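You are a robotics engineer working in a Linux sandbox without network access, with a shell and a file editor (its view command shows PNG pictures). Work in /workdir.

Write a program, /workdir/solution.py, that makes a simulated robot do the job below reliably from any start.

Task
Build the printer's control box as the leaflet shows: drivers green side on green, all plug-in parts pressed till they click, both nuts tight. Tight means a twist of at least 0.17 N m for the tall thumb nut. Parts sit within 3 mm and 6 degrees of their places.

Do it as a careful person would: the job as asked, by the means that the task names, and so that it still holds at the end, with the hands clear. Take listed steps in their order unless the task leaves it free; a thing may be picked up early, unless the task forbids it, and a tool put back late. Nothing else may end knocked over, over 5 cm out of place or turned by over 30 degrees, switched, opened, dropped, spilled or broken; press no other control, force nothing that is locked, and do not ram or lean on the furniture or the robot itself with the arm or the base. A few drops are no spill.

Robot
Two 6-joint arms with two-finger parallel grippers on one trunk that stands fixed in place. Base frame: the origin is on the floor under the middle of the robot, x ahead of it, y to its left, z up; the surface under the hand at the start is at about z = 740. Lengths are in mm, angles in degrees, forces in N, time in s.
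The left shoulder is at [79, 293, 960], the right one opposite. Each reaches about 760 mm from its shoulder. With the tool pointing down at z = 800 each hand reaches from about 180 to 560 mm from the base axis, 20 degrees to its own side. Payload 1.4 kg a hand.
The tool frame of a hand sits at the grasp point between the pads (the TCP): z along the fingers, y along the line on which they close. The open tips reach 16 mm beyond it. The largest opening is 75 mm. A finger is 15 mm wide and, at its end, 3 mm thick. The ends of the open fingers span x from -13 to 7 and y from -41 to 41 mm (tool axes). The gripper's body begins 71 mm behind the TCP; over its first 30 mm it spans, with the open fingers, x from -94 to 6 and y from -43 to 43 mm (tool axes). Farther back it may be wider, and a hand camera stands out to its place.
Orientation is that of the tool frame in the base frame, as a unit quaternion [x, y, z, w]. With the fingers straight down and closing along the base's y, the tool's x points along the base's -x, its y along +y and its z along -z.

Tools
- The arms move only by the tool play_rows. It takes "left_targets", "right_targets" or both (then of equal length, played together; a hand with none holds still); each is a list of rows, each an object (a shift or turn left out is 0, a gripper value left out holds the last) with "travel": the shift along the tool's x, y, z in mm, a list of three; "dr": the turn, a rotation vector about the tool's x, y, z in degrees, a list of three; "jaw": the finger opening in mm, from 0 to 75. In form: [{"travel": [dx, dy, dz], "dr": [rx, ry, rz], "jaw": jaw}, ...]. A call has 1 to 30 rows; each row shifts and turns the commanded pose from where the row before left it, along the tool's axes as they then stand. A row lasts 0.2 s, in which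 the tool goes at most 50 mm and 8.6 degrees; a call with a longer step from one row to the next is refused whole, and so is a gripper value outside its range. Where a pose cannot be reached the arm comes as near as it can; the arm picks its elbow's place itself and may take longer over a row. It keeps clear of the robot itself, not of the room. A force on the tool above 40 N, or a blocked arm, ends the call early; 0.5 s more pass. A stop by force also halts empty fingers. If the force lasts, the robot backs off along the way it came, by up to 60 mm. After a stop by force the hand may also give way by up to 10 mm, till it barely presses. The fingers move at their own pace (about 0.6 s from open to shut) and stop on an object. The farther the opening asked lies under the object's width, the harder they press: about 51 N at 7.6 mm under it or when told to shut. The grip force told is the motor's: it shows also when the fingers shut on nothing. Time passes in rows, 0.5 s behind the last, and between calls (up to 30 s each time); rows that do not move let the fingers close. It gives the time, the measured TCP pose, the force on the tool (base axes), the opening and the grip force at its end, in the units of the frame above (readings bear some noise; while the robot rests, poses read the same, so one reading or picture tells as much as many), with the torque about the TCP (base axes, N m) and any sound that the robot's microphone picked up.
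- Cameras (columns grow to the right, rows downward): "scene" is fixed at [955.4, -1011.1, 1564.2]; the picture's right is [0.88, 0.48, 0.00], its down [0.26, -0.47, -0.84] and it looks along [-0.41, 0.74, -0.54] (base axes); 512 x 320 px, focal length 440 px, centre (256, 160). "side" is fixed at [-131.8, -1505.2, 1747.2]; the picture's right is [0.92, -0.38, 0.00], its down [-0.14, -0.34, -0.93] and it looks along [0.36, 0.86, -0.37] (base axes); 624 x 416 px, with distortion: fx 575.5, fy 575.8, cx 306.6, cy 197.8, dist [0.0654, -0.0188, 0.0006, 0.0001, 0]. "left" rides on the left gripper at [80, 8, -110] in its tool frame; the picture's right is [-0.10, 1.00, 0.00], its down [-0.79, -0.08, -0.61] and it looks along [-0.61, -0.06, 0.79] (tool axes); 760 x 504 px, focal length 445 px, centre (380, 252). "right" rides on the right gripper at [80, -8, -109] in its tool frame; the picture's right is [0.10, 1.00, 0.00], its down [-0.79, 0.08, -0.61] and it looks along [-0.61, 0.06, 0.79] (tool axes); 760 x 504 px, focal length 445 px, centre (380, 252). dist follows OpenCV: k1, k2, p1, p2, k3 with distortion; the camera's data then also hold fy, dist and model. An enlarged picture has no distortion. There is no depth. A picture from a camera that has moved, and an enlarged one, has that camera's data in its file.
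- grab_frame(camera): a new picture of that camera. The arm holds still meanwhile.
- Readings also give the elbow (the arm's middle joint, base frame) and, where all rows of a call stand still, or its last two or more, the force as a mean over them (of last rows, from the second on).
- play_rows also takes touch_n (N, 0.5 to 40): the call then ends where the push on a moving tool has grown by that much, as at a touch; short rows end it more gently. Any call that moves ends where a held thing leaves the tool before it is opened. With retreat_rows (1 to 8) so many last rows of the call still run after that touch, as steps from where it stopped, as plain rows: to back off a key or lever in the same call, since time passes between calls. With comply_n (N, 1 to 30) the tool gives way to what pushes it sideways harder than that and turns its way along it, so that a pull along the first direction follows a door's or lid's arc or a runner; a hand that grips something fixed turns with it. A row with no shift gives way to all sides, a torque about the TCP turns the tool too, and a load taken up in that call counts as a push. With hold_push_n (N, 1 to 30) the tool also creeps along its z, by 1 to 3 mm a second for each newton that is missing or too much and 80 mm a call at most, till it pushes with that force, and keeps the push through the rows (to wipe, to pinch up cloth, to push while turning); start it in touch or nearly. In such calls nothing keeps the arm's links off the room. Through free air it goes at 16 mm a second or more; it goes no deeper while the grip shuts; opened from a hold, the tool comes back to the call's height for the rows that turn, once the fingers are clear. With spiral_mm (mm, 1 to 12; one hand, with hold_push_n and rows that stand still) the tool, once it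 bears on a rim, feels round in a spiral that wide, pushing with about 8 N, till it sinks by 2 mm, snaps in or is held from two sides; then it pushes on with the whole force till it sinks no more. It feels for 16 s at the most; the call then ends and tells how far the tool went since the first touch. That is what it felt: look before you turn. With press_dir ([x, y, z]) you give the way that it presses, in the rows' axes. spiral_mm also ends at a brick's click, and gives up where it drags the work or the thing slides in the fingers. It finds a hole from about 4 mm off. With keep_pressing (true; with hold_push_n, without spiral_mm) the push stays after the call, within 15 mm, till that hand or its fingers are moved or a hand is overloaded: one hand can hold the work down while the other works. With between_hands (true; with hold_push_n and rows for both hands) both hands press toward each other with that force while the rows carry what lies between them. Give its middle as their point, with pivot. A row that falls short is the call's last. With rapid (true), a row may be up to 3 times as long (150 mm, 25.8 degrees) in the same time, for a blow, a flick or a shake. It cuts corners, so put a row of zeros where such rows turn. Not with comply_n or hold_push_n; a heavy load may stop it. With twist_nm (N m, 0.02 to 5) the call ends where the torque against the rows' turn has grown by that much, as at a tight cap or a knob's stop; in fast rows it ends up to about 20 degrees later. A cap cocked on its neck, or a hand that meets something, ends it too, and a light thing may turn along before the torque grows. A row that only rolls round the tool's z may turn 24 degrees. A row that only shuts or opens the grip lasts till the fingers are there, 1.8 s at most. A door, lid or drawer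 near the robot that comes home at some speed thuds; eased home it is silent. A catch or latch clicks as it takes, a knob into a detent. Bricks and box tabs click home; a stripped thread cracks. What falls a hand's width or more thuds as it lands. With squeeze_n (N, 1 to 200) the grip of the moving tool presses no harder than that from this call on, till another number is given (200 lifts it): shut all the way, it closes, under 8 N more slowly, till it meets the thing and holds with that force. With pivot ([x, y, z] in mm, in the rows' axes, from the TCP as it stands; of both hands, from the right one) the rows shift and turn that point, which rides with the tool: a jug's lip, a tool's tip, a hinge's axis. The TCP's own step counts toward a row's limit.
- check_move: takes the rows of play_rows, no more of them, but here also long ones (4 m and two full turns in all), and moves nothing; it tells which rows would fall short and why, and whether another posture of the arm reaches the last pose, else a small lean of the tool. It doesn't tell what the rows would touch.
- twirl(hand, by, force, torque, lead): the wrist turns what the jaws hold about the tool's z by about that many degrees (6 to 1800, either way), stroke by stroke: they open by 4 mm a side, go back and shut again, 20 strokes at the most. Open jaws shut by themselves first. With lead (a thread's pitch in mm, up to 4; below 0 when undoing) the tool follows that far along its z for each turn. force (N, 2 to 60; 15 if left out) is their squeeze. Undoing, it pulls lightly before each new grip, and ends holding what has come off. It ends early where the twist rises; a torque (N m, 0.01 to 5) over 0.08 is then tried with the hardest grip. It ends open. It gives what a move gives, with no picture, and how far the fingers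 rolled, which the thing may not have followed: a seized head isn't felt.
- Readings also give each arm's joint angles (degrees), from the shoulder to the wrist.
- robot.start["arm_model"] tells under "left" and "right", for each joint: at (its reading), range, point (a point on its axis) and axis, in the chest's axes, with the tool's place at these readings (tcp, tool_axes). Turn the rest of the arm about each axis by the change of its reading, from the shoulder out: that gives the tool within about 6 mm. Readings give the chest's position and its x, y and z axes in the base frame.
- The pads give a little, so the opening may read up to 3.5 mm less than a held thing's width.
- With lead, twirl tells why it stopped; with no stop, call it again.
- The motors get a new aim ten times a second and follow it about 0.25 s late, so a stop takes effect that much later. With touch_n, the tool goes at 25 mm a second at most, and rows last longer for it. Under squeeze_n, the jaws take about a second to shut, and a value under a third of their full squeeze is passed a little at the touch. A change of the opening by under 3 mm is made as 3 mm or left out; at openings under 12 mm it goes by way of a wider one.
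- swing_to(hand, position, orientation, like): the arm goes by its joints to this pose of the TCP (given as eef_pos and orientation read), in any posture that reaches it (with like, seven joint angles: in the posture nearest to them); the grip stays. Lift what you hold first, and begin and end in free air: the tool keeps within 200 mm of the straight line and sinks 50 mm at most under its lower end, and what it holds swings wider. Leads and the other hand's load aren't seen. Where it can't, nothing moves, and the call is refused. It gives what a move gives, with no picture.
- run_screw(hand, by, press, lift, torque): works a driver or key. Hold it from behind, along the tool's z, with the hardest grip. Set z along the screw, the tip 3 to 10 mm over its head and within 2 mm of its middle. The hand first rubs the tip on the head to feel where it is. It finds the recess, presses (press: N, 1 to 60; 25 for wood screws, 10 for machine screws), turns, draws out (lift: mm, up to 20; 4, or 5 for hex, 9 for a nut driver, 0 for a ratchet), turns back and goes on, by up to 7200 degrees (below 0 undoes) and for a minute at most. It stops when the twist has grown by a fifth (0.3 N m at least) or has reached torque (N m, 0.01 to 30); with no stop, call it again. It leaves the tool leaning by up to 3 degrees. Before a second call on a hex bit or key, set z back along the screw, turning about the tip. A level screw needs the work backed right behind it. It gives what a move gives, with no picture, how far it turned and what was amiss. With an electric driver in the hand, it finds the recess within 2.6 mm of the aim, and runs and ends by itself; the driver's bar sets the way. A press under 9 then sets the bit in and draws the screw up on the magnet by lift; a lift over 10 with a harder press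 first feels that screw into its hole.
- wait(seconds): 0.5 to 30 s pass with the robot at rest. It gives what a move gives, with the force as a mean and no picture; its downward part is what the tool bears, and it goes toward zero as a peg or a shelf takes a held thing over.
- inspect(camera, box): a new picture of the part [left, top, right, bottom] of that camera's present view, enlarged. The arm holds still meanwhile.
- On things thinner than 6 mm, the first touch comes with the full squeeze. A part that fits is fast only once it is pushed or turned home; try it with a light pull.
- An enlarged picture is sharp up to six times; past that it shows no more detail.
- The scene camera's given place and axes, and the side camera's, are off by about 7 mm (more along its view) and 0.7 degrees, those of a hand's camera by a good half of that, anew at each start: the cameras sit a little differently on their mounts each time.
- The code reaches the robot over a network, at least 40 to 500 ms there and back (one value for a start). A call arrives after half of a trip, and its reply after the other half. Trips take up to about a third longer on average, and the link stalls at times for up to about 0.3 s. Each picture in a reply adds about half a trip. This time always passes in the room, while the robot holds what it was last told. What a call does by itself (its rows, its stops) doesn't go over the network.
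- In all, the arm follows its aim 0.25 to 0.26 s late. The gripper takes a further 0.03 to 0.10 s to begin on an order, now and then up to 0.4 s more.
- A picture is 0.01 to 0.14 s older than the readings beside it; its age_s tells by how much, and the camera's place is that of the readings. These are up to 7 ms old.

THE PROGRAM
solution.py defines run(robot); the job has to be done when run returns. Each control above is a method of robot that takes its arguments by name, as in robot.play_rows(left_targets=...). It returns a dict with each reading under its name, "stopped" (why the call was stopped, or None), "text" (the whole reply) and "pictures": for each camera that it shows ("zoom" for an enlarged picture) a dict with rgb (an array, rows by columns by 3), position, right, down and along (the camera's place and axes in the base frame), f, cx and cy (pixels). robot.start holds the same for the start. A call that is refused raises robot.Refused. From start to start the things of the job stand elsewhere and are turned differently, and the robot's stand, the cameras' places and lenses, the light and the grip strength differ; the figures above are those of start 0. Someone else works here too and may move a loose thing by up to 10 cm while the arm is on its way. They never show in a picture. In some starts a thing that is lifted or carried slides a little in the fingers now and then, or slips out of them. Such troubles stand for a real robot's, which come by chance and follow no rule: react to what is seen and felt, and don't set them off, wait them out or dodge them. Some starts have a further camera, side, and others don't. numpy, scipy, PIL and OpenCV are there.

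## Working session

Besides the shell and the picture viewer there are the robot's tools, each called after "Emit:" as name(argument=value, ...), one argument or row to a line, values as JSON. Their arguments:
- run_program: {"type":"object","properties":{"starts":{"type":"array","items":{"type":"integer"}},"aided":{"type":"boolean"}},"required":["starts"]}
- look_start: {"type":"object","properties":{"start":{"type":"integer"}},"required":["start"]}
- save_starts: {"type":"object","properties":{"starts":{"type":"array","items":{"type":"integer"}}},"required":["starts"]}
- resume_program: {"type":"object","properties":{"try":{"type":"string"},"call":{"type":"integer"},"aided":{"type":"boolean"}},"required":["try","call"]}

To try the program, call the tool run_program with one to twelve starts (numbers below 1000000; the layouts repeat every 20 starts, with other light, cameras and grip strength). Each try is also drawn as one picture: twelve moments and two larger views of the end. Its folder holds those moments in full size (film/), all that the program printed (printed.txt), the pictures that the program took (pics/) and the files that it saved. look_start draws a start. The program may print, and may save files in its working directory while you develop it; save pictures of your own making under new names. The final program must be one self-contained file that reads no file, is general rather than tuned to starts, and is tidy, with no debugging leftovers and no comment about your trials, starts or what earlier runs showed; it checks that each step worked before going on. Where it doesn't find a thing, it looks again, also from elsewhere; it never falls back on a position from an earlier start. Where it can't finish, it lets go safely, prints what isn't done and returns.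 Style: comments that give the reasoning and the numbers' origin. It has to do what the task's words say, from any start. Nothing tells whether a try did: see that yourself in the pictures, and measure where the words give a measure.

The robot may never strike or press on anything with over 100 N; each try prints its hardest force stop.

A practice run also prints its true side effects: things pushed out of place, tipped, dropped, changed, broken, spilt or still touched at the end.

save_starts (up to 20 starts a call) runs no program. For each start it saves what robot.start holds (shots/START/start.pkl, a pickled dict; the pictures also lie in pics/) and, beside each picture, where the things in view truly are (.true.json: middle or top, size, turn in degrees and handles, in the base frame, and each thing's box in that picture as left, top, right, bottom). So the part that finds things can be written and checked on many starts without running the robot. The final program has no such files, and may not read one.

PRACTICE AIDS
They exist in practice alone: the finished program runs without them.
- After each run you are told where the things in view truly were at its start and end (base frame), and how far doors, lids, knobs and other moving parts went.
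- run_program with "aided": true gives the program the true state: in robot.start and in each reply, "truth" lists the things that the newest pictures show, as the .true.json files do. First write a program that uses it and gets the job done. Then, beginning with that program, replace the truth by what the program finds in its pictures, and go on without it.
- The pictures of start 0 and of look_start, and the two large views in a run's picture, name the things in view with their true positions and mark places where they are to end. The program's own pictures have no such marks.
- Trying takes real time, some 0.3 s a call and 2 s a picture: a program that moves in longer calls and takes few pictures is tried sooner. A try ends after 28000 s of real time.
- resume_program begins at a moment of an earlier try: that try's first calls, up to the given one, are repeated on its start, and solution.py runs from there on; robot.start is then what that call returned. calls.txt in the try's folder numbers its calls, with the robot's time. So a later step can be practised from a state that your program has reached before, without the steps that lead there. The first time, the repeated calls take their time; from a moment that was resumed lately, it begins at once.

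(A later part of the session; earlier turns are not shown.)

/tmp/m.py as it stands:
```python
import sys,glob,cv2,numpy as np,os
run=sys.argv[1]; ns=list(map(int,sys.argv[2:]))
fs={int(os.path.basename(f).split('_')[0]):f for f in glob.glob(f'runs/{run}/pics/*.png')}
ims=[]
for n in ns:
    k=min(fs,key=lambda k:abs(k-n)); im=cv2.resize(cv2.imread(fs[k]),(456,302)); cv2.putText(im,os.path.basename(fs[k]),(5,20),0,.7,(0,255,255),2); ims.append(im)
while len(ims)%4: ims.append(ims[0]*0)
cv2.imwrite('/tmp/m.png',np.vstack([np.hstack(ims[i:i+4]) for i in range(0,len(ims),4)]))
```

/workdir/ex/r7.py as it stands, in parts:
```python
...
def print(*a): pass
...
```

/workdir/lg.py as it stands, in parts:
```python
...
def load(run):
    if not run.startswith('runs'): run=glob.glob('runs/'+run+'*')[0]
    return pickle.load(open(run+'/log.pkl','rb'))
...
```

View /tmp/m.png

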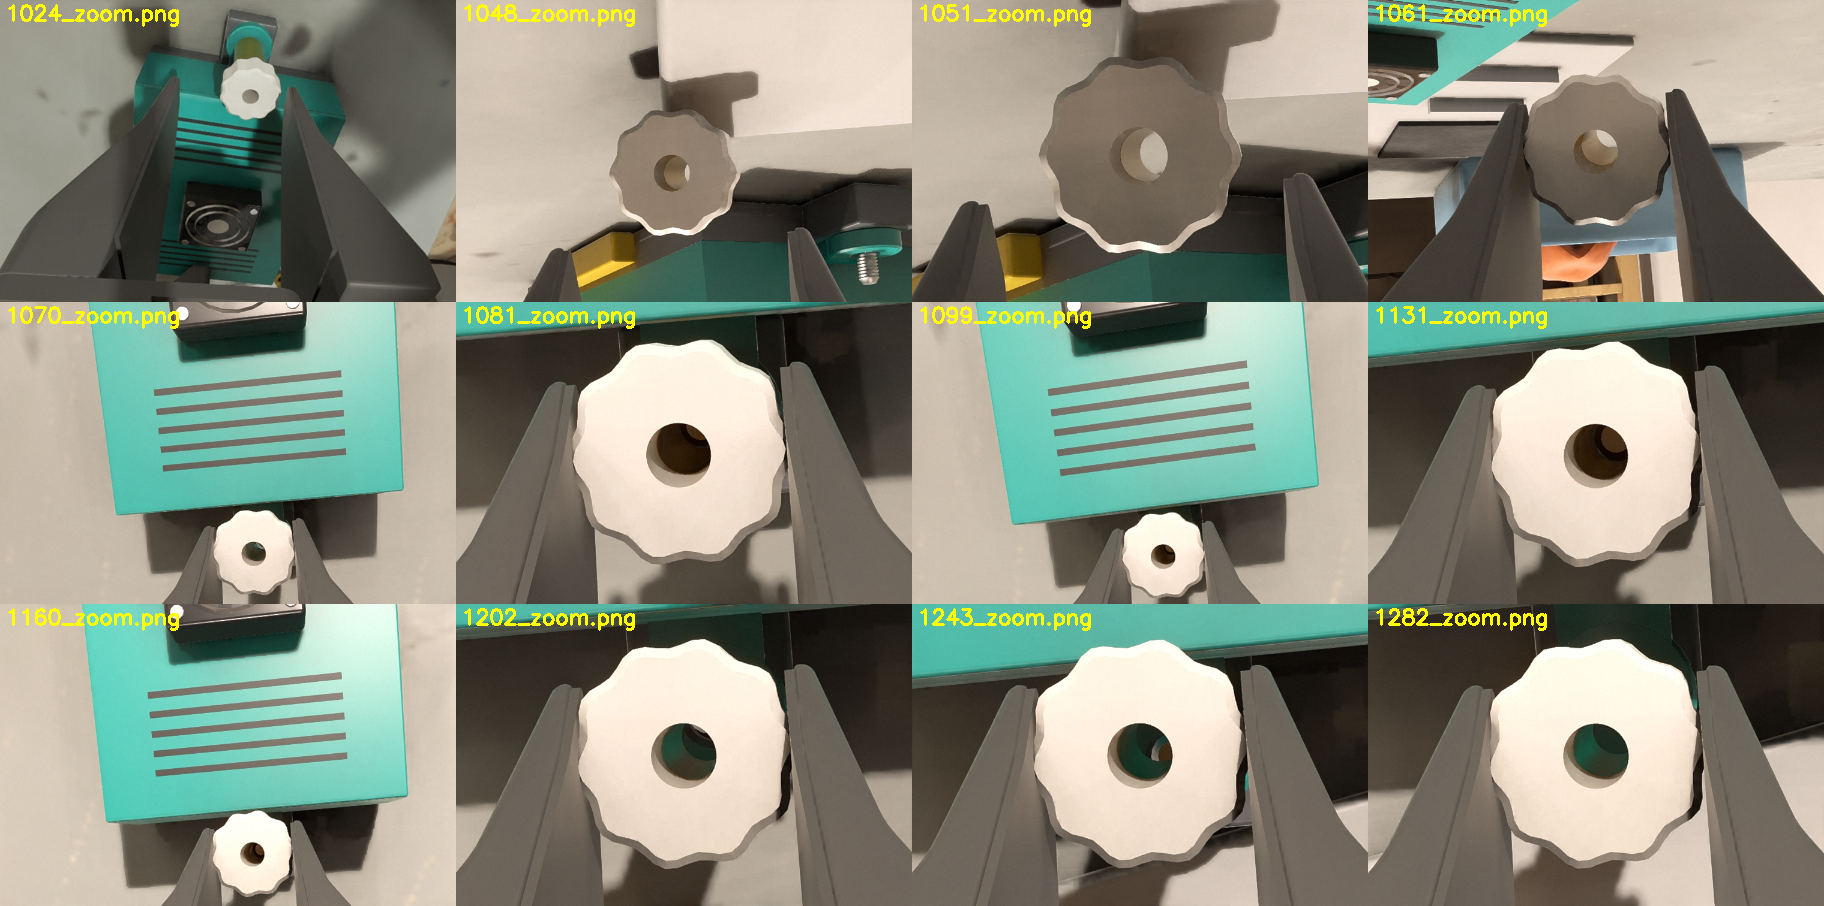

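```bash
cd /workdir && python /tmp/m.py 044_start2017 1073 1078 1082 1086 1089 1093 1109 1120 1143 1170 1183 1197 1222 1247 1290 1352 && python - <<'EOF'
import json,glob,os
fs={int(os.path.basename(f).split('_')[0]):f for f in glob.glob('/workdir/runs/044_start2017/pics/*.json')}
last=None
for k in sorted(fs):
    if 1062<k<1380:
        j=json.load(open(fs[k]))
        if last!=k-1: print(k,j['position'],end=' | ')
        last=k
EOF
echo; grep -h "peck . thumb" runs/038_*/log.txt runs/04[23]_*/log.txt | cut -c1-100
```

```text
1063 [374.2, 155.9, 981.2] | 1066 [379.0, 152.1, 956.8] | 1069 [377.7, 150.9, 950.6] | 1072 [377.9, 150.9, 947.9] | 1077 [377.2, 151.2, 944.7] | 1081 [378.1, 152.1, 940.7] | 1085 [379.5, 152.2, 945.3] | 1088 [380.0, 152.8, 941.0] | 1092 [380.8, 152.3, 945.8] | 1098 [383.2, 153.0, 949.7] | 1102 [385.0, 156.2, 953.4] | 1108 [385.2, 158.8, 953.2] | 1115 [387.4, 164.8, 942.8] | 1119 [388.9, 158.0, 952.7] | 1125 [388.7, 158.2, 948.3] | 1131 [388.5, 161.4, 948.6] | 1137 [387.9, 167.3, 950.9] | 1142 [390.1, 174.1, 944.0] | 1146 [389.0, 172.9, 949.4] | 1153 [389.1, 180.4, 955.2] | 1159 [388.7, 185.6, 944.5] | 1165 [388.7, 192.5, 943.9] | 1169 [390.3, 192.1, 944.2] | 1173 [392.5, 189.2, 957.1] | 1179 [390.9, 188.3, 948.7] | 1182 [390.4, 188.7, 943.7] | 1186 [392.0, 188.8, 948.7] | 1192 [392.1, 194.7, 950.3] | 1196 [392.0, 201.1, 948.4] | 1202 [392.9, 202.4, 947.5] | 1207 [391.6, 201.9, 942.9] | 1211 [392.0, 203.4, 946.3] | 1217 [391.5, 208.7, 947.9] | 1221 [392.3, 214.9, 946.8] | 1225 [392.3, 221.3, 945.9] | 1232 [393.6, 214.9, 942.6] | 1236 [393.4, 220.7, 944.1] | 1243 [391.6, 226.1, 948.3] | 1246 [391.7, 231.9, 944.0] | 1252 [391.2, 224.7, 946.6] | 1259 [393.3, 222.2, 942.6] | 1263 [390.5, 224.6, 948.6] | 1269 [392.7, 230.7, 947.9] | 1272 [392.4, 231.3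, 942.4] | 1276 [393.8, 234.3, 949.2] | 1282 [392.5, 236.4, 945.9] | 1285 [391.7, 233.5, 946.3] | 1289 [392.1, 237.0, 945.4] | 1295 [392.6, 238.7, 942.1] | 1299 [393.3, 240.0, 946.3] | 1305 [392.8, 244.6, 949.4] | 1309 [396.6, 248.0, 947.4] | 1315 [396.1, 252.2, 946.2] | 1322 [396.6, 257.1, 945.4] | 1326 [395.6, 258.4, 947.1] | 1332 [395.0, 261.7, 946.7] | 1337 [395.2, 265.5, 946.5] | 1340 [394.9, 269.1, 946.1] | 1347 [395.4, 272.9, 945.2] | 1351 [394.6, 276.4, 947.0] | 1354 [394.1, 279.2, 947.7] | 1360 [394.5, 282.4, 947.3] | 1366 [393.1, 286.1, 946.8] | 1373 [393.3, 289.2, 946.4] | 1378 [394.4, 289.0, 1016.4] | 
 993   1909 peck 0 thumb nut 0.1 7.2 off [-0.1 -0.   7.2] [0.2 0.2 0.3] votes 0.00
1213   2383 peck 0 thumb nut 0.6 7.7 off [ 0.5 -0.   7.7] [0.1 0.3 0.4] votes 0.00
 716   1264 peck 0 thumb nut 2.2 10.1 off [-0.9 -2.  10.1] [ 0.1  0.  -0.1] votes 0.00
 727   1276 peck 0 thumb nut 1.0 8.6 off [-0.9 -0.4  8.6] [ 2.4  0.1 -0.6] votes 0.00
 753   1306 peck 0 thumb nut 0.8 6.7 off [0.7 0.5 6.7] [-0.3 -0.1  0.1] votes 0.00
1035   1799 peck 0 thumb nut 1.4 7.6 off [-1.4 -0.2  7.6] [0.6 0.2 0.8] votes 0.00
 866   1633 peck 0 thumb nut 0.8 6.9 off [-0.7 -0.4  6.9] [0.5 0.4 0.4] votes 0.00
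1115   2155 peck 0 thumb nut 1.0 6.8 off [-0.9 -0.4  6.8] [0.2 0.1 0. ] votes 0.00
 753   1407 peck 0 thumb nut 0.6 7.2 off [-0.3 -0.5  7.2] [ 0.1 -0.1  1.1] votes 0.00
 994   1885 peck 0 thumb nut 0.8 6.7 off [-0.8  0.2  6.7] [-0.1  0.3  0. ] votes 0.00
 821   1324 peck 0 thumb nut 0.4 7.0 off [-0.3 -0.3  7. ] [ 0.1  0.  -0.7] votes 0.00
1021   1713 peck 0 thumb nut 1.1 7.2 off [ 0.6 -1.   7.2] [ 0.  -0.3  1.1] votes 0.00
 802   1736 peck 0 thumb nut 0.2 7.5 off [-0.1 -0.2  7.5] [ 0.   0.  -1.5] votes 0.00
1093   2364 peck 0 thumb nut 1.4 6.5 off [-0.6 -1.2  6.5] [-0.3  0.4 -0.4] votes 0.00
 799   1438 peck 0 thumb nut 0.9 6.7 off [ 0.2 -0.9  6.7] [-0.2  0.3  0.5] votes 0.00
1047   1958 peck 0 thumb nut 0.6 9.3 off [-0.5  0.2  9.3] [-0.1 -0.2  0.1] votes 0.00
1064   1989 peck 1 thumb nut 2.1 6.2 off [ 2.1 -0.6  6.2] [ 0.2 -0.6 -0.1] votes 0.00
 782   1402 peck 0 thumb nut 1.0 6.9 off [ 0.9 -0.5  6.9] [-0.4  0.2  0.3] votes 0.00
1014   1848 peck 0 thumb nut 1.1 7.3 off [-0.4  1.   7.3] [ 0.2 -0.1 -0. ] votes 0.00
 794   1401 peck 0 thumb nut 0.7 7.3 off [-0.6 -0.4  7.3] [-0.1 -0.1 -0.1] votes 0.00
1025   1850 peck 0 thumb nut 1.3 7.9 off [1.3 0.3 7.9] [ 1.  -0.4 -0.7] votes 0.00
1052   1890 peck 0 thumb nut 5.3 2.8 off [-5.1 -1.2  2.8] [-0.  -0.8 -1.3] votes 0.00
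1069   1919 peck 0 thumb nut 0.6 6.9 off [0.2 0.6 6.9] [ 0.3 -0.7 -1.8] votes 0.00
 994   1812 peck 0 thumb nut 0.9 6.8 off [0.6 0.6 6.8] [-0.2 -0.4 -0.3] votes 0.00
1236   2273 peck 0 thumb nut 0.8 7.0 off [-0.7 -0.4  7. ] [ 0.1  0.2 -0.2] votes 0.00
 790   1563 peck 0 thumb nut 0.2 6.7 off [-0.1  0.2  6.7] [-0.1  0.3  0. ] votes 0.00
1043   2120 peck 0 thumb nut 1.2 6.7 off [-0.5  1.   6.7] [ 0.3 -0.   0.3] votes 0.00
 193    356 peck 0 thumb nut 0.4 6.7 off [ 0.1 -0.4  6.7] [0.4 0.3 0.4] votes 0.00
 466    849 peck 0 thumb nut 1.0 6.7 off [ 0.5 -0.8  6.7] [-0.2 -0.1 -0.2] votes 0.00
 186    362 peck 0 thumb nut 1.0 7.1 off [0.9 0.6 7.1] [ 0.3  0.2 -0.2] votes 0.00
 466    922 peck 0 thumb nut 1.3 6.4 off [-0.6  1.1  6.4] [ 0.2 -0.1  0.3] votes 0.00
 189    343 peck 0 thumb nut 0.6 7.1 off [-0.3  0.5  7.1] [0.5 0.1 0.2] votes 0.00
 177    344 peck 0 thumb nut 0.3 7.2 off [ 0.3 -0.1  7.2] [-0.1 -0.1 -0. ] votes 0.00
 425    813 peck 0 thumb nut 0.6 5.8 off [-0.6 -0.1  5.8] [-0.2  0.2 -0.3] votes 0.00
 192    358 peck 0 thumb nut 0.4 6.9 off [ 0.3 -0.3  6.9] [-0.4 -0.2  0.6] votes 0.00
 465    849 peck 0 thumb nut 1.3 6.5 off [-0.1 -1.3  6.5] [ 0.3 -0.   0.1] votes 0.00
 182    293 peck 0 thumb nut 0.3 6.9 off [-0.2  0.2  6.9] [-0.3 -0.   0.1] votes 0.00
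 208    369 peck 0 thumb nut 0.4 7.3 off [-0.4  0.1  7.3] [0.3 0.1 0.4] votes 0.00
 183    339 peck 0 thumb nut 0.1 7.3 off [-0.  -0.1  7.3] [ 0.5  0.  -0. ] votes 0.00
 180    336 peck 0 thumb nut 0.6 6.7 off [0.3 0.5 6.7] [-0.4 -0.1  0.2] votes 0.00
 194    360 peck 0 thumb nut 0.4 7.4 off [-0.3 -0.3  7.4] [ 0.5 -0.1 -0.3] votes 0.00
 253    464 peck 0 thumb nut 3.2 10.0 off [-1.6 -2.8 10. ] [-0.5  0.1 -0.1] votes 0.00
 278    486 peck 0 thumb nut 1.0 6.8 off [ 0.5 -0.9  6.8] [ 0.1 -0.1 -2.6] votes 0.00
```

View /tmp/m.png

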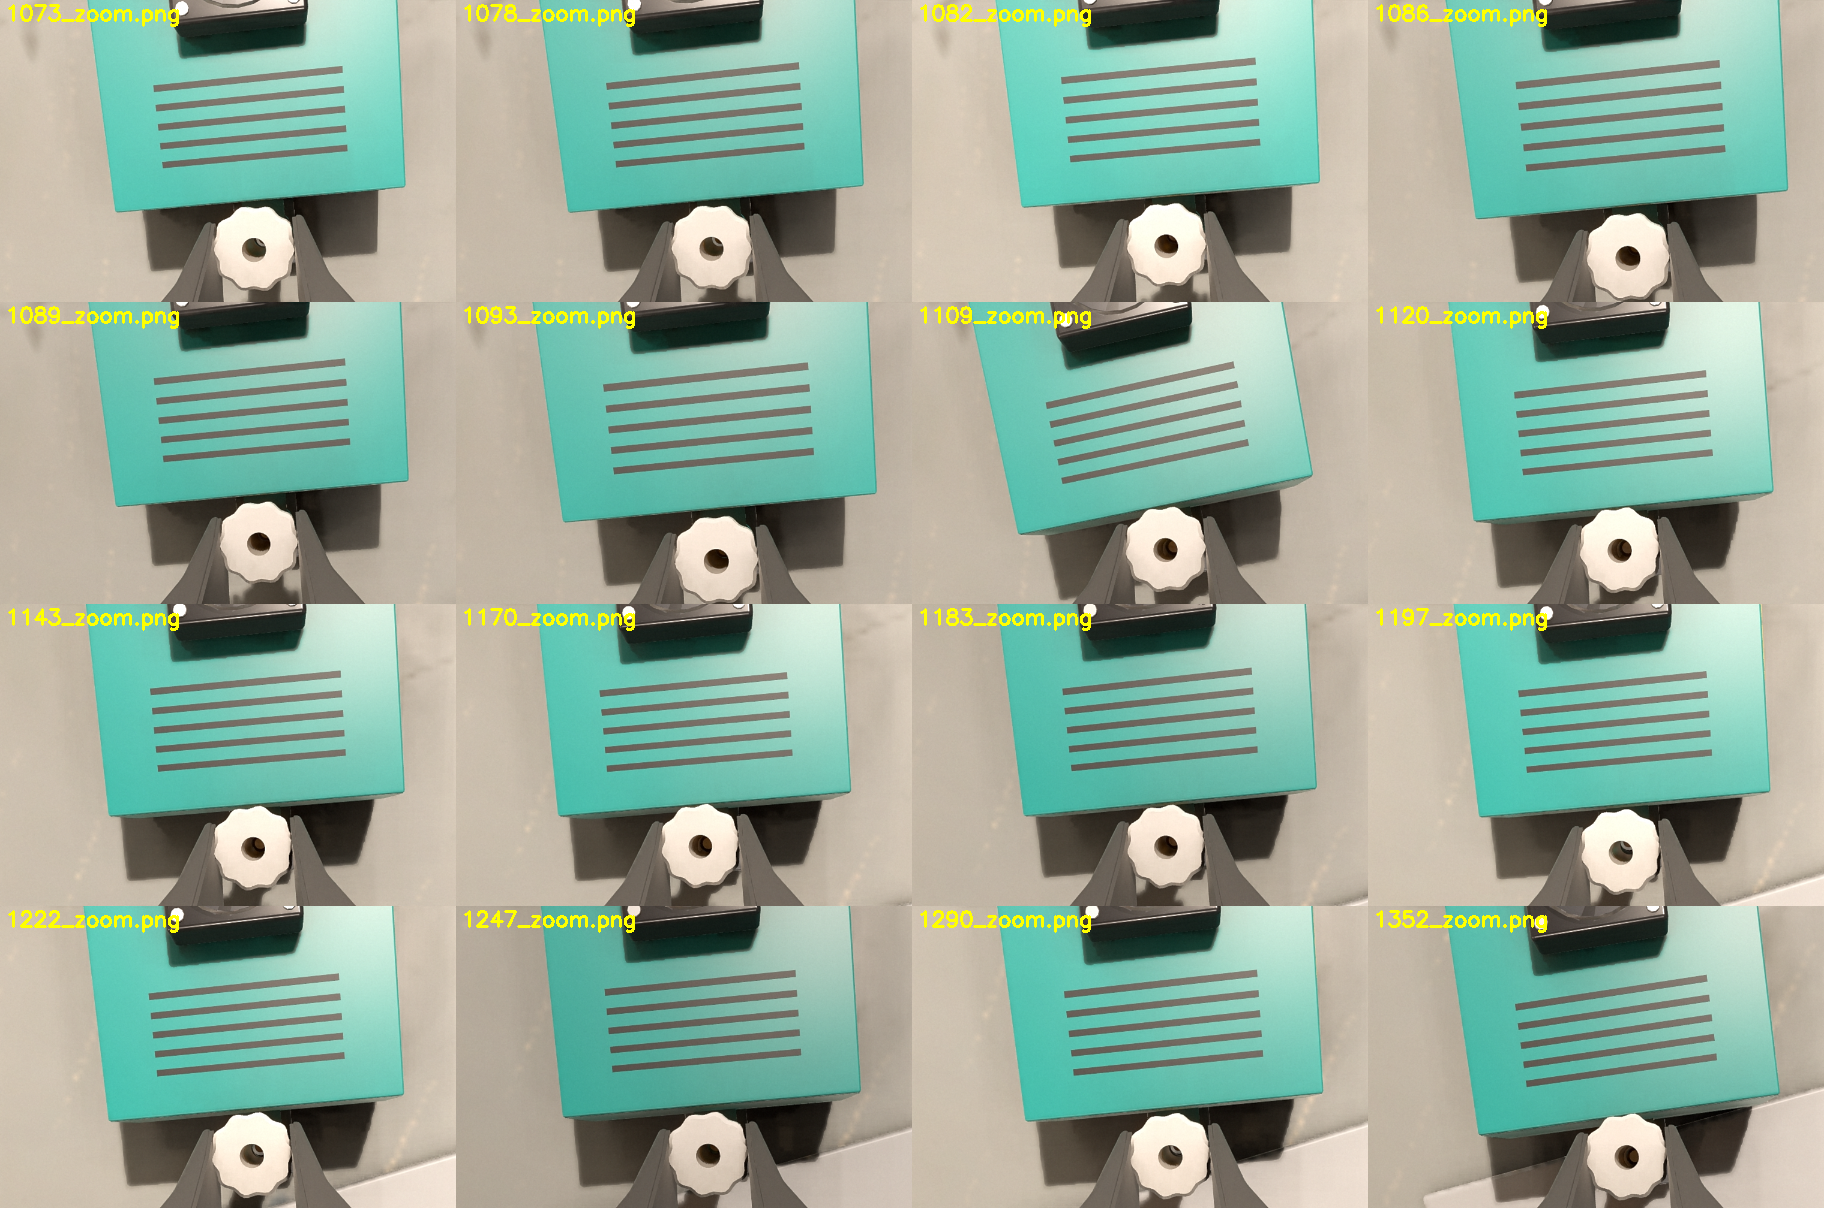

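```bash
cd /workdir; cmp solution.py final_044.py && echo same; grep -n "def \|^class " src/85_skills.py src/90_job.py src/70_search.py; grep -n "caught" src/*.py
```

```text
same
src/85_skills.py:7:def first_look(hand, part, degrees):
src/85_skills.py:18:def close_in(hand, part, grasp):
src/85_skills.py:53:def grip(hand, part, grasp):
src/85_skills.py:63:def let_go(hand, opening, back=STANDOFF):
src/85_skills.py:69:def take(hand, part, grasp):
src/85_skills.py:87:def check_load(hand):
src/85_skills.py:91:    def worth(found):
src/85_skills.py:113:def lift(hand):
src/85_skills.py:121:def pick(hand, part, grasp):
src/85_skills.py:128:def hand_over(giver, grasp, T):
src/85_skills.py:145:def push(hand, force, rows=5, **options):
src/85_skills.py:152:def release(hand):
src/85_skills.py:164:def misfit(part, base, seat):
src/85_skills.py:171:def watch(watcher, T):
src/85_skills.py:186:def compare(hand, base, seat, reach):
src/85_skills.py:203:def hover(hand, base, seat, height):
src/85_skills.py:208:def aim(hand, base, seat):
src/85_skills.py:211:    def aimed(within):
src/85_skills.py:234:def insert(hand, base, seat):
src/85_skills.py:265:def press_home(hand, base, seat):
src/85_skills.py:287:def sits(hand, part, base, seat):
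src/85_skills.py:306:def bear_on(hand, T, force, **options):
src/85_skills.py:327:def wind(hand, way):
src/85_skills.py:339:def screw_down(hand, nut, hood, seat, grasp, stroke):
src/90_job.py:10:class Job:
src/90_job.py:17:    def __init__(self, robot):
src/90_job.py:20:    def known(self, kind):
src/90_job.py:30:    def built(self, kind):
src/90_job.py:33:    def find_again(self, part):
src/90_job.py:49:    def put_aside(self, hand):
src/90_job.py:61:    def recover(self):
src/90_job.py:80:    def attempt(self, step, *arguments):
src/90_job.py:95:    def stage_case(self):
src/90_job.py:126:    def pick_best(self, kind, base, seat):
src/90_job.py:145:    def fetch(self, kind, base, seat):
src/90_job.py:172:    def set_in(self, kind, base, seat):
src/90_job.py:181:    def lay(self, kind, base, seat):
src/90_job.py:190:    def plug(self, kind, base, seat):
src/90_job.py:202:    def start_nut(self, hood, seat):
src/90_job.py:221:    def fasten(self, hood, seat):
src/90_job.py:245:    def install(self, kind, base_kind, seat):
src/90_job.py:254:    def prepare(self):
src/90_job.py:261:    def build(self):
src/90_job.py:267:    def clear_hands(self):
src/90_job.py:275:def run(robot):
src/70_search.py:7:def depth_of(bench, kind, eye, ray):
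src/70_search.py:17:def spots(hand, view, kind):
src/70_search.py:46:def recognise(kind, view, place, up, blockers):
src/70_search.py:55:def identify(hand, kind, place, slack=0):
src/70_search.py:85:def recognise_case(view, back, blockers):
src/70_search.py:100:def coverage(hand, poses, points=CELLS, steep=38):
src/70_search.py:114:def note_roughness(hand, view, cells):
src/70_search.py:123:def survey(bench, wanted, near=None, views=14, slack=0):
src/70_search.py:126:    def missing():
src/70_search.py:183:def fit_mount(hand, views):
src/70_search.py:194:def sight(hand, card, count=6):
src/70_search.py:217:def calibrate_on_card(bench):
src/50_parts.py:70:    caught         is how far it has sunk from there once it has surely found them.
src/50_parts.py:79:    def __init__(self, name, solids, colours, area, grips, foot=(0, 0, 0), entry=0, caught=2.7, twins=(), mimics=(),
src/50_parts.py:84:        self.caught, self.lean, self.least = caught, lean, least
src/50_parts.py:176:    foot=(7.3, 0, -6.55), entry=6.55, caught=0.4, twins=[flip(Z)], mimics=[flip(X, 6.2)],
src/50_parts.py:190:    entry=9, caught=1.3, twins=[spin(degrees * Z) for degrees in range(30, 360, 30)],
src/50_parts.py:222:    foot=(86, 0, 0), entry=15, caught=7.5, twins=[flip(Z)],
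src/85_skills.py:256:        if high < kind.entry - kind.caught and sideways < (1.6 if kind is DRIVER else 4):
src/85_skills.py:369:        # The way back leads over the knob's top: an open finger that caught on the hood would drag the box along.
```

```bash
cd /workdir; cat src/85_skills.py
```

```text
# ---------------------------------------------------------------------------
# Skills: taking, passing, and setting in
# ---------------------------------------------------------------------------

def first_look(hand, part, degrees):
    """Measure a part that may be some way from where it was. If a small one fits poorly, it may have tumbled."""
    kind, view, blockers = part.kind, hand.zoom(part.corners, 16), hand.blockers(part)
    found = hand.locate(part, 14, (8, degrees), [view])
    if kind.small and found.score < SURE and found.agreement > 0.3:
        other = recognise(kind, view, carry(found.T, kind.shape.middle), None, blockers)
        if other.score > max(found.score + CLEARLY, SURE):
            found = other
    return hand.note(part, found, view, blockers)


def close_in(hand, part, grasp):
    """Bring the open fingers round a part in steps. After each the part is measured anew by this
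    hand's own camera, so the arm's errors drop out."""
    planned, passed, seen = part.T, part is hand.other.load, False
    mark = hand.bench.top if part in hand.bench.built else part
    hand.travel(part.T @ grasp.T @ shift(-STANDOFF * Z))
    # Where a finger has found no room, open less widely.
    hand.set_jaws(grasp.width + 2 * (PLAY if passed or not part.failed else 2.5))
    for back in (STANDOFF, 24, 9):
        hand.settle(part.T @ grasp.T @ shift(-back * Z), 1.5 if back > 20 else 0.8, tries=2)
        if gap(hand.T, part.T @ grasp.T)[0] > back + 20:
            raise Trouble(f'the {hand.name} hand does not get to the {part.kind.name}')
        before = part.T
        if not seen:
            seen = first_look(hand, mark, 3 if passed else 8)
        elif hand.measure(mark, 4, (3, 3)) and back < 20 and gap(before, part.T)[1] > 10:
            # Close up, the hand's shadow or the plate may hide the part, or lead the fit astray.
            hand.bench.move(part, before)
        if back < STANDOFF and not seen:
            part.lost = not passed
            raise Trouble(f'the {part.kind.name} is not where it was')
        if gap(planned, part.T)[1] > 12:
            if passed:
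                hand.other.hold = part.kind.pinched(hand.other.hold.at(inv(part.T) @ hand.other.T))
                part.vouched = True
            raise Trouble(f'the {part.kind.name} is turned otherwise than it seemed')
    hand.settle(part.T @ grasp.T @ shift(-4 * Z), 0.6, tries=3)
    hand.settle(part.T @ grasp.T, 0.8, tries=2)
    # A finger may have come down on the rim of a board. That will do if the pads have enough of the part.
    kind, got = part.kind, grasp.at(inv(part.T) @ hand.T)
    short = (inv(got.T) @ grasp.T)[2, 3] > grasp.depth - (0.5 if hand.touching else -1)
    if short and (passed or not kind.small or kind.overlap(kind.pinched(got).T, got.width, 0.7) < 3):
        raise Trouble(f'something is in the way beside the {part.kind.name}')


def grip(hand, part, grasp):
    """Shut the fingers. The pads give by up to 3.5 mm; they centre the part and line it up."""
    hand.shut()
    if not max(grasp.width - 4.5, 0.8) < hand.opening < grasp.width + (2 if part.kind.small else 3.5):
        part.lost = part is not hand.other.load
        hand.set_jaws(max(hand.opening, grasp.width) + 2 * PLAY)
        raise Trouble(f'the {hand.name} hand missed the {part.kind.name}')
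    hand.load, hand.hold, part.vouched = part, part.kind.pinched(grasp.at(inv(part.T) @ hand.T)), False


def let_go(hand, opening, back=STANDOFF):
    hand.load = None
    hand.set_jaws(opening)
    hand.follow([hand.T @ shift(-back * Z)], pace=12)


def take(hand, part, grasp):
    """Grip a part that lies or that the other hand holds. If that fails, back off and shun this grasp,
    unless it was planned on a wrong attitude. Two views may keep contradicting each other on that,
    so from the third such surprise on it is shunned as well."""
    planned = part.T
    try:
        close_in(hand, part, grasp)
        grip(hand, part, grasp)
    except Trouble:
        surprise = gap(planned, part.T)[1] > 12
        part.surprises += surprise
        if not surprise or part.surprises >= 3:
            part.failed.append(grasp)
        let_go(hand, max(hand.opening, grasp.width + 2 * PLAY))
        raise
    part.failed, part.surprises = [], 0


def check_load(hand):
    """Measure how the load sits in the fingers. If that fits poorly it may have swung far round, so
    look for it in any attitude; or the light may spoil the picture, so turn the hand a little.
    The other hand has the better view, so an attitude that it has vouched for stands."""
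    def worth(found):
        held = kind.overlap(inv(hand.mount @ found.T) @ shift(2 * Z), hand.opening + 1, 2.5) > 0
        doubted = part.vouched and gap(hand.eye @ found.T, part.T)[1] > 12
        return found.score * (kind.accepts(found) and held and not doubted)

    part, kind = hand.load, hand.load.kind
    for _ in range(3):
        view, blockers = hand.zoom(part.corners, 12), hand.blockers(part)
        found = hand.locate(part, 8, (4, 6), [view])
        if worth(found) < SURE:
            pads = carry(hand.T, [12 * Z])
            view = hand.zoom(pads, 1.8 * kind.shape.radius)
            other = max((recognise(kind, view, carry(inv(hand.eye), place), None, blockers)
                         for place in (part.middle, pads[0])), key=worth)
            if worth(other) > max(worth(found) + CLEARLY, 1):
                found = other
        if worth(found) and hand.note(part, found, view, blockers) or part.vouched:
            return
        hand.travel(hand.T @ spin(25 * np.sign(hand.q[5]) * hand.arm.side * Z))
    raise Trouble(f'the {kind.name} does not show in the {hand.name} hand')


def lift(hand):
    """Go straight up; and with a load, which may slip out, away from the table's near edge."""
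    hand.follow([shift(25 * Z) @ hand.T], pace=10)
    T = hand.kept_out(hand.T, hand.extent)
    inward = shift(over(400, T[0, 3]) * X) @ T
    hand.follow(hand.arm.line(hand.T, T) + [inward] * bool(hand.load and hand.arm.room(inward) > 4))


def pick(hand, part, grasp):
    hand.other.withdraw()
    take(hand, part, grasp)
    lift(hand)
    check_load(hand)


def hand_over(giver, grasp, T):
    """The giver holds its load out at pose T, and the other hand takes it with this grasp."""
    taker, part = giver.other, giver.load
    taker.withdraw()
    giver.travel(T)
    giver.settle(T, 3, tries=1)
    planned = giver.hold
    check_load(giver)
    if gap(planned.T, giver.hold.T)[1] > 10 or not np.isfinite(pass_costs(part.kind, [giver.hold], [grasp], -1)).all():
        raise Trouble(f'the {part.kind.name} has slid in the {giver.name} hand')
    part.vouched = False
    take(taker, part, grasp)
    let_go(giver, giver.hold.width + 2 * PLAY, STANDOFF + 15)
    giver.withdraw()
    check_load(taker)


def push(hand, force, rows=5, **options):
    """Bear straight down with this force (N); through free air the tool goes about 16 mm a second."""
    stopped = hand.play([{}] * rows, hold_push_n=force, press_dir=hand.downward, **options)['stopped']
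    if stopped:
        raise Trouble(f'the {hand.name} hand was stopped: {stopped}')


def release(hand):
    """Let the bent arm relax before opening, lest it spring aside and take the part along.
    Tells whether that went smoothly."""
    opening, hand.load, smooth = hand.hold.width + 2 * PLAY, None, False
    with contextlib.suppress(Trouble):
        push(hand, 2)
        smooth = not hand.play([{}] * 5, comply_n=1)['stopped']
    with contextlib.suppress(Trouble):
        let_go(hand, opening)
    return smooth


def misfit(part, base, seat):
    """How far the part's feet are off their places sideways, and how high the highest of them is."""
    feet = part.kind.feet
    off = carry(inv(base.T @ seat) @ part.T, feet) - feet
    return norm(off[:, :2], axis=1).max(), off[:, 2].max()


def watch(watcher, T):
    """Set a hand to look on while the other holds its load at pose T. It measures the box first, then stands still."""
    bench, hand, card = watcher.bench, watcher.other, watcher.bench.top
    hand.withdraw()
    for _ in range(2):
        watcher.travel(lookout(watcher, T))
        watcher.set_jaws(75)
        L('watch', watcher.name, watcher.eye[:3, 3] - card.middle)  #D
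        if watcher.measure(card, 14, (8, 3)):
            watcher.measure(bench.built[0], 3, (1, 1))
            return
    card.lost = True
    raise Trouble('the box is not where it was')


def compare(hand, base, seat, reach):
    """Measure the load and what it goes on through the same lens, so that the camera's errors cancel.
    The hood hides the case, so there it is the lens of the other hand, which has seen the case before."""
    part, before = hand.load, hand.hold.T
    if part.kind is HOOD:
        shows = hand.other.measure(part, reach, (reach / 2, 3))
        hand.hold = hand.hold.at(inv(part.T) @ hand.T)
        return shows
    near = hand.zoom(np.vstack([part.corners, carry(base.T @ seat, part.kind.bulk.corners)]), 4)
    if not hand.measure(part, 4, (2, 4), [near]):
        check_load(hand)
    if gap(before, hand.hold.T)[1] > 15:
        raise Trouble(f'the {part.kind.name} has turned in the {hand.name} hand')
    views = [hand.zoom(base.corners, reach + 2)] + [near] * part.kind.small
    return hand.measure(base, reach, (reach / 2, 2), views)


def hover(hand, base, seat, height):
    """The tool's pose with the load's feet this high over their holes."""
    return base.T @ seat @ shift((hand.load.kind.entry + height) * Z) @ hand.hold.T


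def aim(hand, base, seat):
    """Bring the feet close over the seat. The joints have some backlash that the readings don't show,
    so the last word is the camera's."""
    def aimed(within):
        sideways, high = misfit(hand.load, base, seat)
        L('aim', height, '%.1f' % sideways, off(hand, base, seat))  #D
        return sideways < within and high < hand.load.kind.entry + 5.5

    height = 7
    hand.follow([hover(hand, base, seat, height)], pace=10)
    for _ in range(4):
        compare(hand, base, seat, 4)
        if aimed(0.8):
            return
        for _ in range(4):
            height = max(height - 1.3, 3)
            hand.follow([hover(hand, base, seat, height)], pace=10)
            if aimed(0.6):
                break


# If well aimed tries miss, the load is measured a little wrongly; then the aim goes round the seat.
ASIDE = [0 * X] * 2 + [radius * turn(degrees * Z) @ X for radius, first in ((1.1, 0), (1.7, 45), (2.4, 0))
                       for degrees in first + np.array([0, 180, 90, 270])]


def insert(hand, base, seat):
    """Lower the load until its feet are in their holes.

    Each move of the soft arm ends up to a millimetre off, about the play that the feet have, and the
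    arm is too soft to slide them sideways. So aim, touch down lightly, and on a miss lift and aim anew.
    """
    part, kind, misses = hand.load, hand.load.kind, 0
    hand.other.withdraw()
    if kind is HOOD:
        watch(hand.other, hover(hand, base, seat, 0))
    hand.travel(hover(hand, base, seat, 32))
    seen = compare(hand, base, seat, 14)
    hand.follow([hover(hand, base, seat, 16)], pace=10)
    seen |= compare(hand, base, seat, 6 if seen else 14)
    for _ in range(seen * (len(ASIDE) if kind.small else 8)):
        target = seat @ shift(ASIDE[misses])
        aim(hand, base, target)
        push(hand, 4, rows=5 + int(kind.entry / 2))
        compare(hand, base, seat, 4)
        L('peck', misses, kind.name, '%.1f %.1f' % misfit(part, base, seat), off(hand, base, seat), 'votes %.2f' % part.votes)  #D
        sideways, high = misfit(part, base, seat)
        # From 2.2 mm off, a driver's pins go down outside the socket's walls.
        if high < kind.entry - kind.caught and sideways < (1.6 if kind is DRIVER else 4):
            return
        misses += misfit(part, base, target)[0] < 1
        hand.follow([shift((kind.entry + 7 - high) * Z) @ hand.T], pace=10)
    base.lost = True
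    part.failed.append(hand.hold)
    raise Trouble(f'the {kind.name} does not find its place')


def press_home(hand, base, seat):
    """Push harder and harder, up to the 30 N that the tool allows, until the part clicks."""
    part = hand.load
    sunk = misfit(part, base, seat)[1] < 2
    for force in (12, 19, 24, 27, 30, 30):
        try:
            if not hand.bench.clicked:
                push(hand, force)
        except Trouble:
            # The jolt of the click itself may stop the hand.
            if not hand.bench.clicked:
                raise
    if not hand.bench.clicked:
        push(hand, 2)
        if part.kind is FUSE and sunk:
            # Its blades would have stopped it higher up, so they point the other way.
            hand.hold = hand.hold.at(FUSE.mimics[0] @ hand.hold.T)
        else:
            part.failed.append(hand.hold)
        raise Trouble(f'the {part.kind.name} does not click')


def sits(hand, part, base, seat):
    """Whether the part, let go, shows on its seat: within the task's 3 mm and 6 degrees.

    Under the hood little of the case shows, but a hood that isn't on its studs lies aslant or far off.
    """
    if part.kind is HOOD:
        hand = hand.other
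    else:
        hand.measure(base, 8, (4, 2))
    if not hand.measure(part, 8, (4, 4)):
        return False
    # It can't lie deeper than its seat. If it seems to, its distance from the camera is misjudged.
    ray, deep = part.middle - hand.eye[:3, 3], over(0, (inv(base.T @ seat) @ part.T)[2, 3]) * part.kind.small
    distance, degrees = gap(base.T @ seat, shift(ray * min(deep, 4) / ray[2]) @ part.T)
    L('sits', part.kind.name, '%.1f %.1f' % (distance, degrees), (inv(base.T @ seat) @ part.T)[:3, 3], turn_of(inv(base.T @ seat) @ part.T))  #D
    # A card or hood that rests on a pin's tip instead of around it is tilted by more than this.
    return distance < (7 if part.kind is HOOD else 2.6) and degrees < {CARD: 2.2, HOOD: 3.3}.get(part.kind, 5)


def bear_on(hand, T, force, **options):
    """Press down with shut fingertips at pose T."""
    hand.travel(shift(30 * Z) @ T)
    hand.shut()
    hand.settle(shift(12 * Z) @ T, 1, tries=3)
    push(hand, 5, rows=10)
    # One hand may see a place up to 10 mm from where the other does.
    if gap(hand.T, shift(5 * Z) @ T)[0] > 17:
        raise Trouble(f'the {hand.name} hand does not bear where it should')
    push(hand, force, **options)


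# A twist (N m) is read up to 0.1 too high, from the joints' friction. So a nut that still runs reads under
# RUNNING, and one that reads TIGHT has the task's 0.17.
RUNNING, TIGHT = 0.13, 0.27
# The hood gives slowly under a nut, and what lasts of the twist is 0.0014 N m for each degree past the first
# touch; so it takes 125 degrees. The fingers may slip from 35 on, but going slowly they still take the nut
# along by a fifth of their way. That makes 8 strokes of 66 degrees, in two rounds of so many.
ROUND = 4


def wind(hand, way):
    """Turn a nut along this way, by 1.2 degrees a second. Returns the greatest twist that two readings running
    have shown. They are taken at rest: the robot's own stop on twist counts in the friction of motion."""
    last = twist = 0
    for rows in hand.calls(way, 35, 0.25):
        if hand.play(rows)['stopped']:
            break
        now = hand.read('ft_torque')[2]
        last, twist = now, max(twist, min(last, now))
    return twist


def screw_down(hand, nut, hood, seat, grasp, stroke):
    """Turn the nut stroke by stroke until it is down, and then give it a round of strokes at the full twist.

    The fingers go by the hood, which shows far better than the nut between them. The nut is down after
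    6 turns; 12 leave room for the rest. Till then the squeeze is light, since a hard one rocks the box.
    """
    opening, down = 40, nut.strokes > 0
    close_in(hand, hood, Grasp(grasp, opening - 2 * PLAY, 6))
    # The box may creep round, but the hand has been planned with little room to follow that.
    from_stud = shift(-(hood.T @ seat)[:3, 3]) @ hood.T @ grasp
    for turned in range(stroke, 12 * 360, stroke):
        try:
            hand.shut(200 if down else 14)
            if abs(hand.opening - 23) > 4:
                if not down:
                    hand.bench.built.remove(nut)
                    nut.lost = True
                raise Trouble('the fingers do not find the nut on its stud')
            start = hand.T
            way = circling(start, hood.T @ seat, min(stroke, 66) if down else stroke)[1:]
            twist = wind(hand, way) if down else RUNNING * hand.follow(way, twist_nm=0.1)
            L('stroke', down, '%.2f' % twist, '%.0f' % gap(start, hand.T)[1], 'w', hand.opening, hand.read('grasp_force'), 'at', (inv(hood.T @ seat) @ hand.T)[:3, 3], 'F', np.array(hand.read('contact_force')), 'Tq', np.array(hand.read('ft_torque')) * 100, tru('nut', nut), tru('case'))  #D
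        finally:
            hand.set_jaws(opening)
        if twist > TIGHT:
            nut.strokes += 1
            if nut.strokes % ROUND == 0:
                print(f'A nut is tight: the twist reads {twist:.2f} N m.')
                return
        down = nut.strokes > 0 or twist >= RUNNING or turned > 6 * 360
        # The way back leads over the knob's top: an open finger that caught on the hood would drag the box along.
        back = circling(shift((hood.T @ seat)[:3, 3]) @ from_stud, hood.T @ seat, gap(start, hand.T)[1])[::-1]
        hand.follow([shift(14 * Z) @ T for T in [hand.T] + back])
        if not hand.measure(hood, 8, (4, 2)):
            raise Trouble('the box has moved')
        hand.settle(shift((hood.T @ seat)[:3, 3]) @ from_stud, 1.5, tries=3)
    raise Trouble('the nut does not come tight')
```

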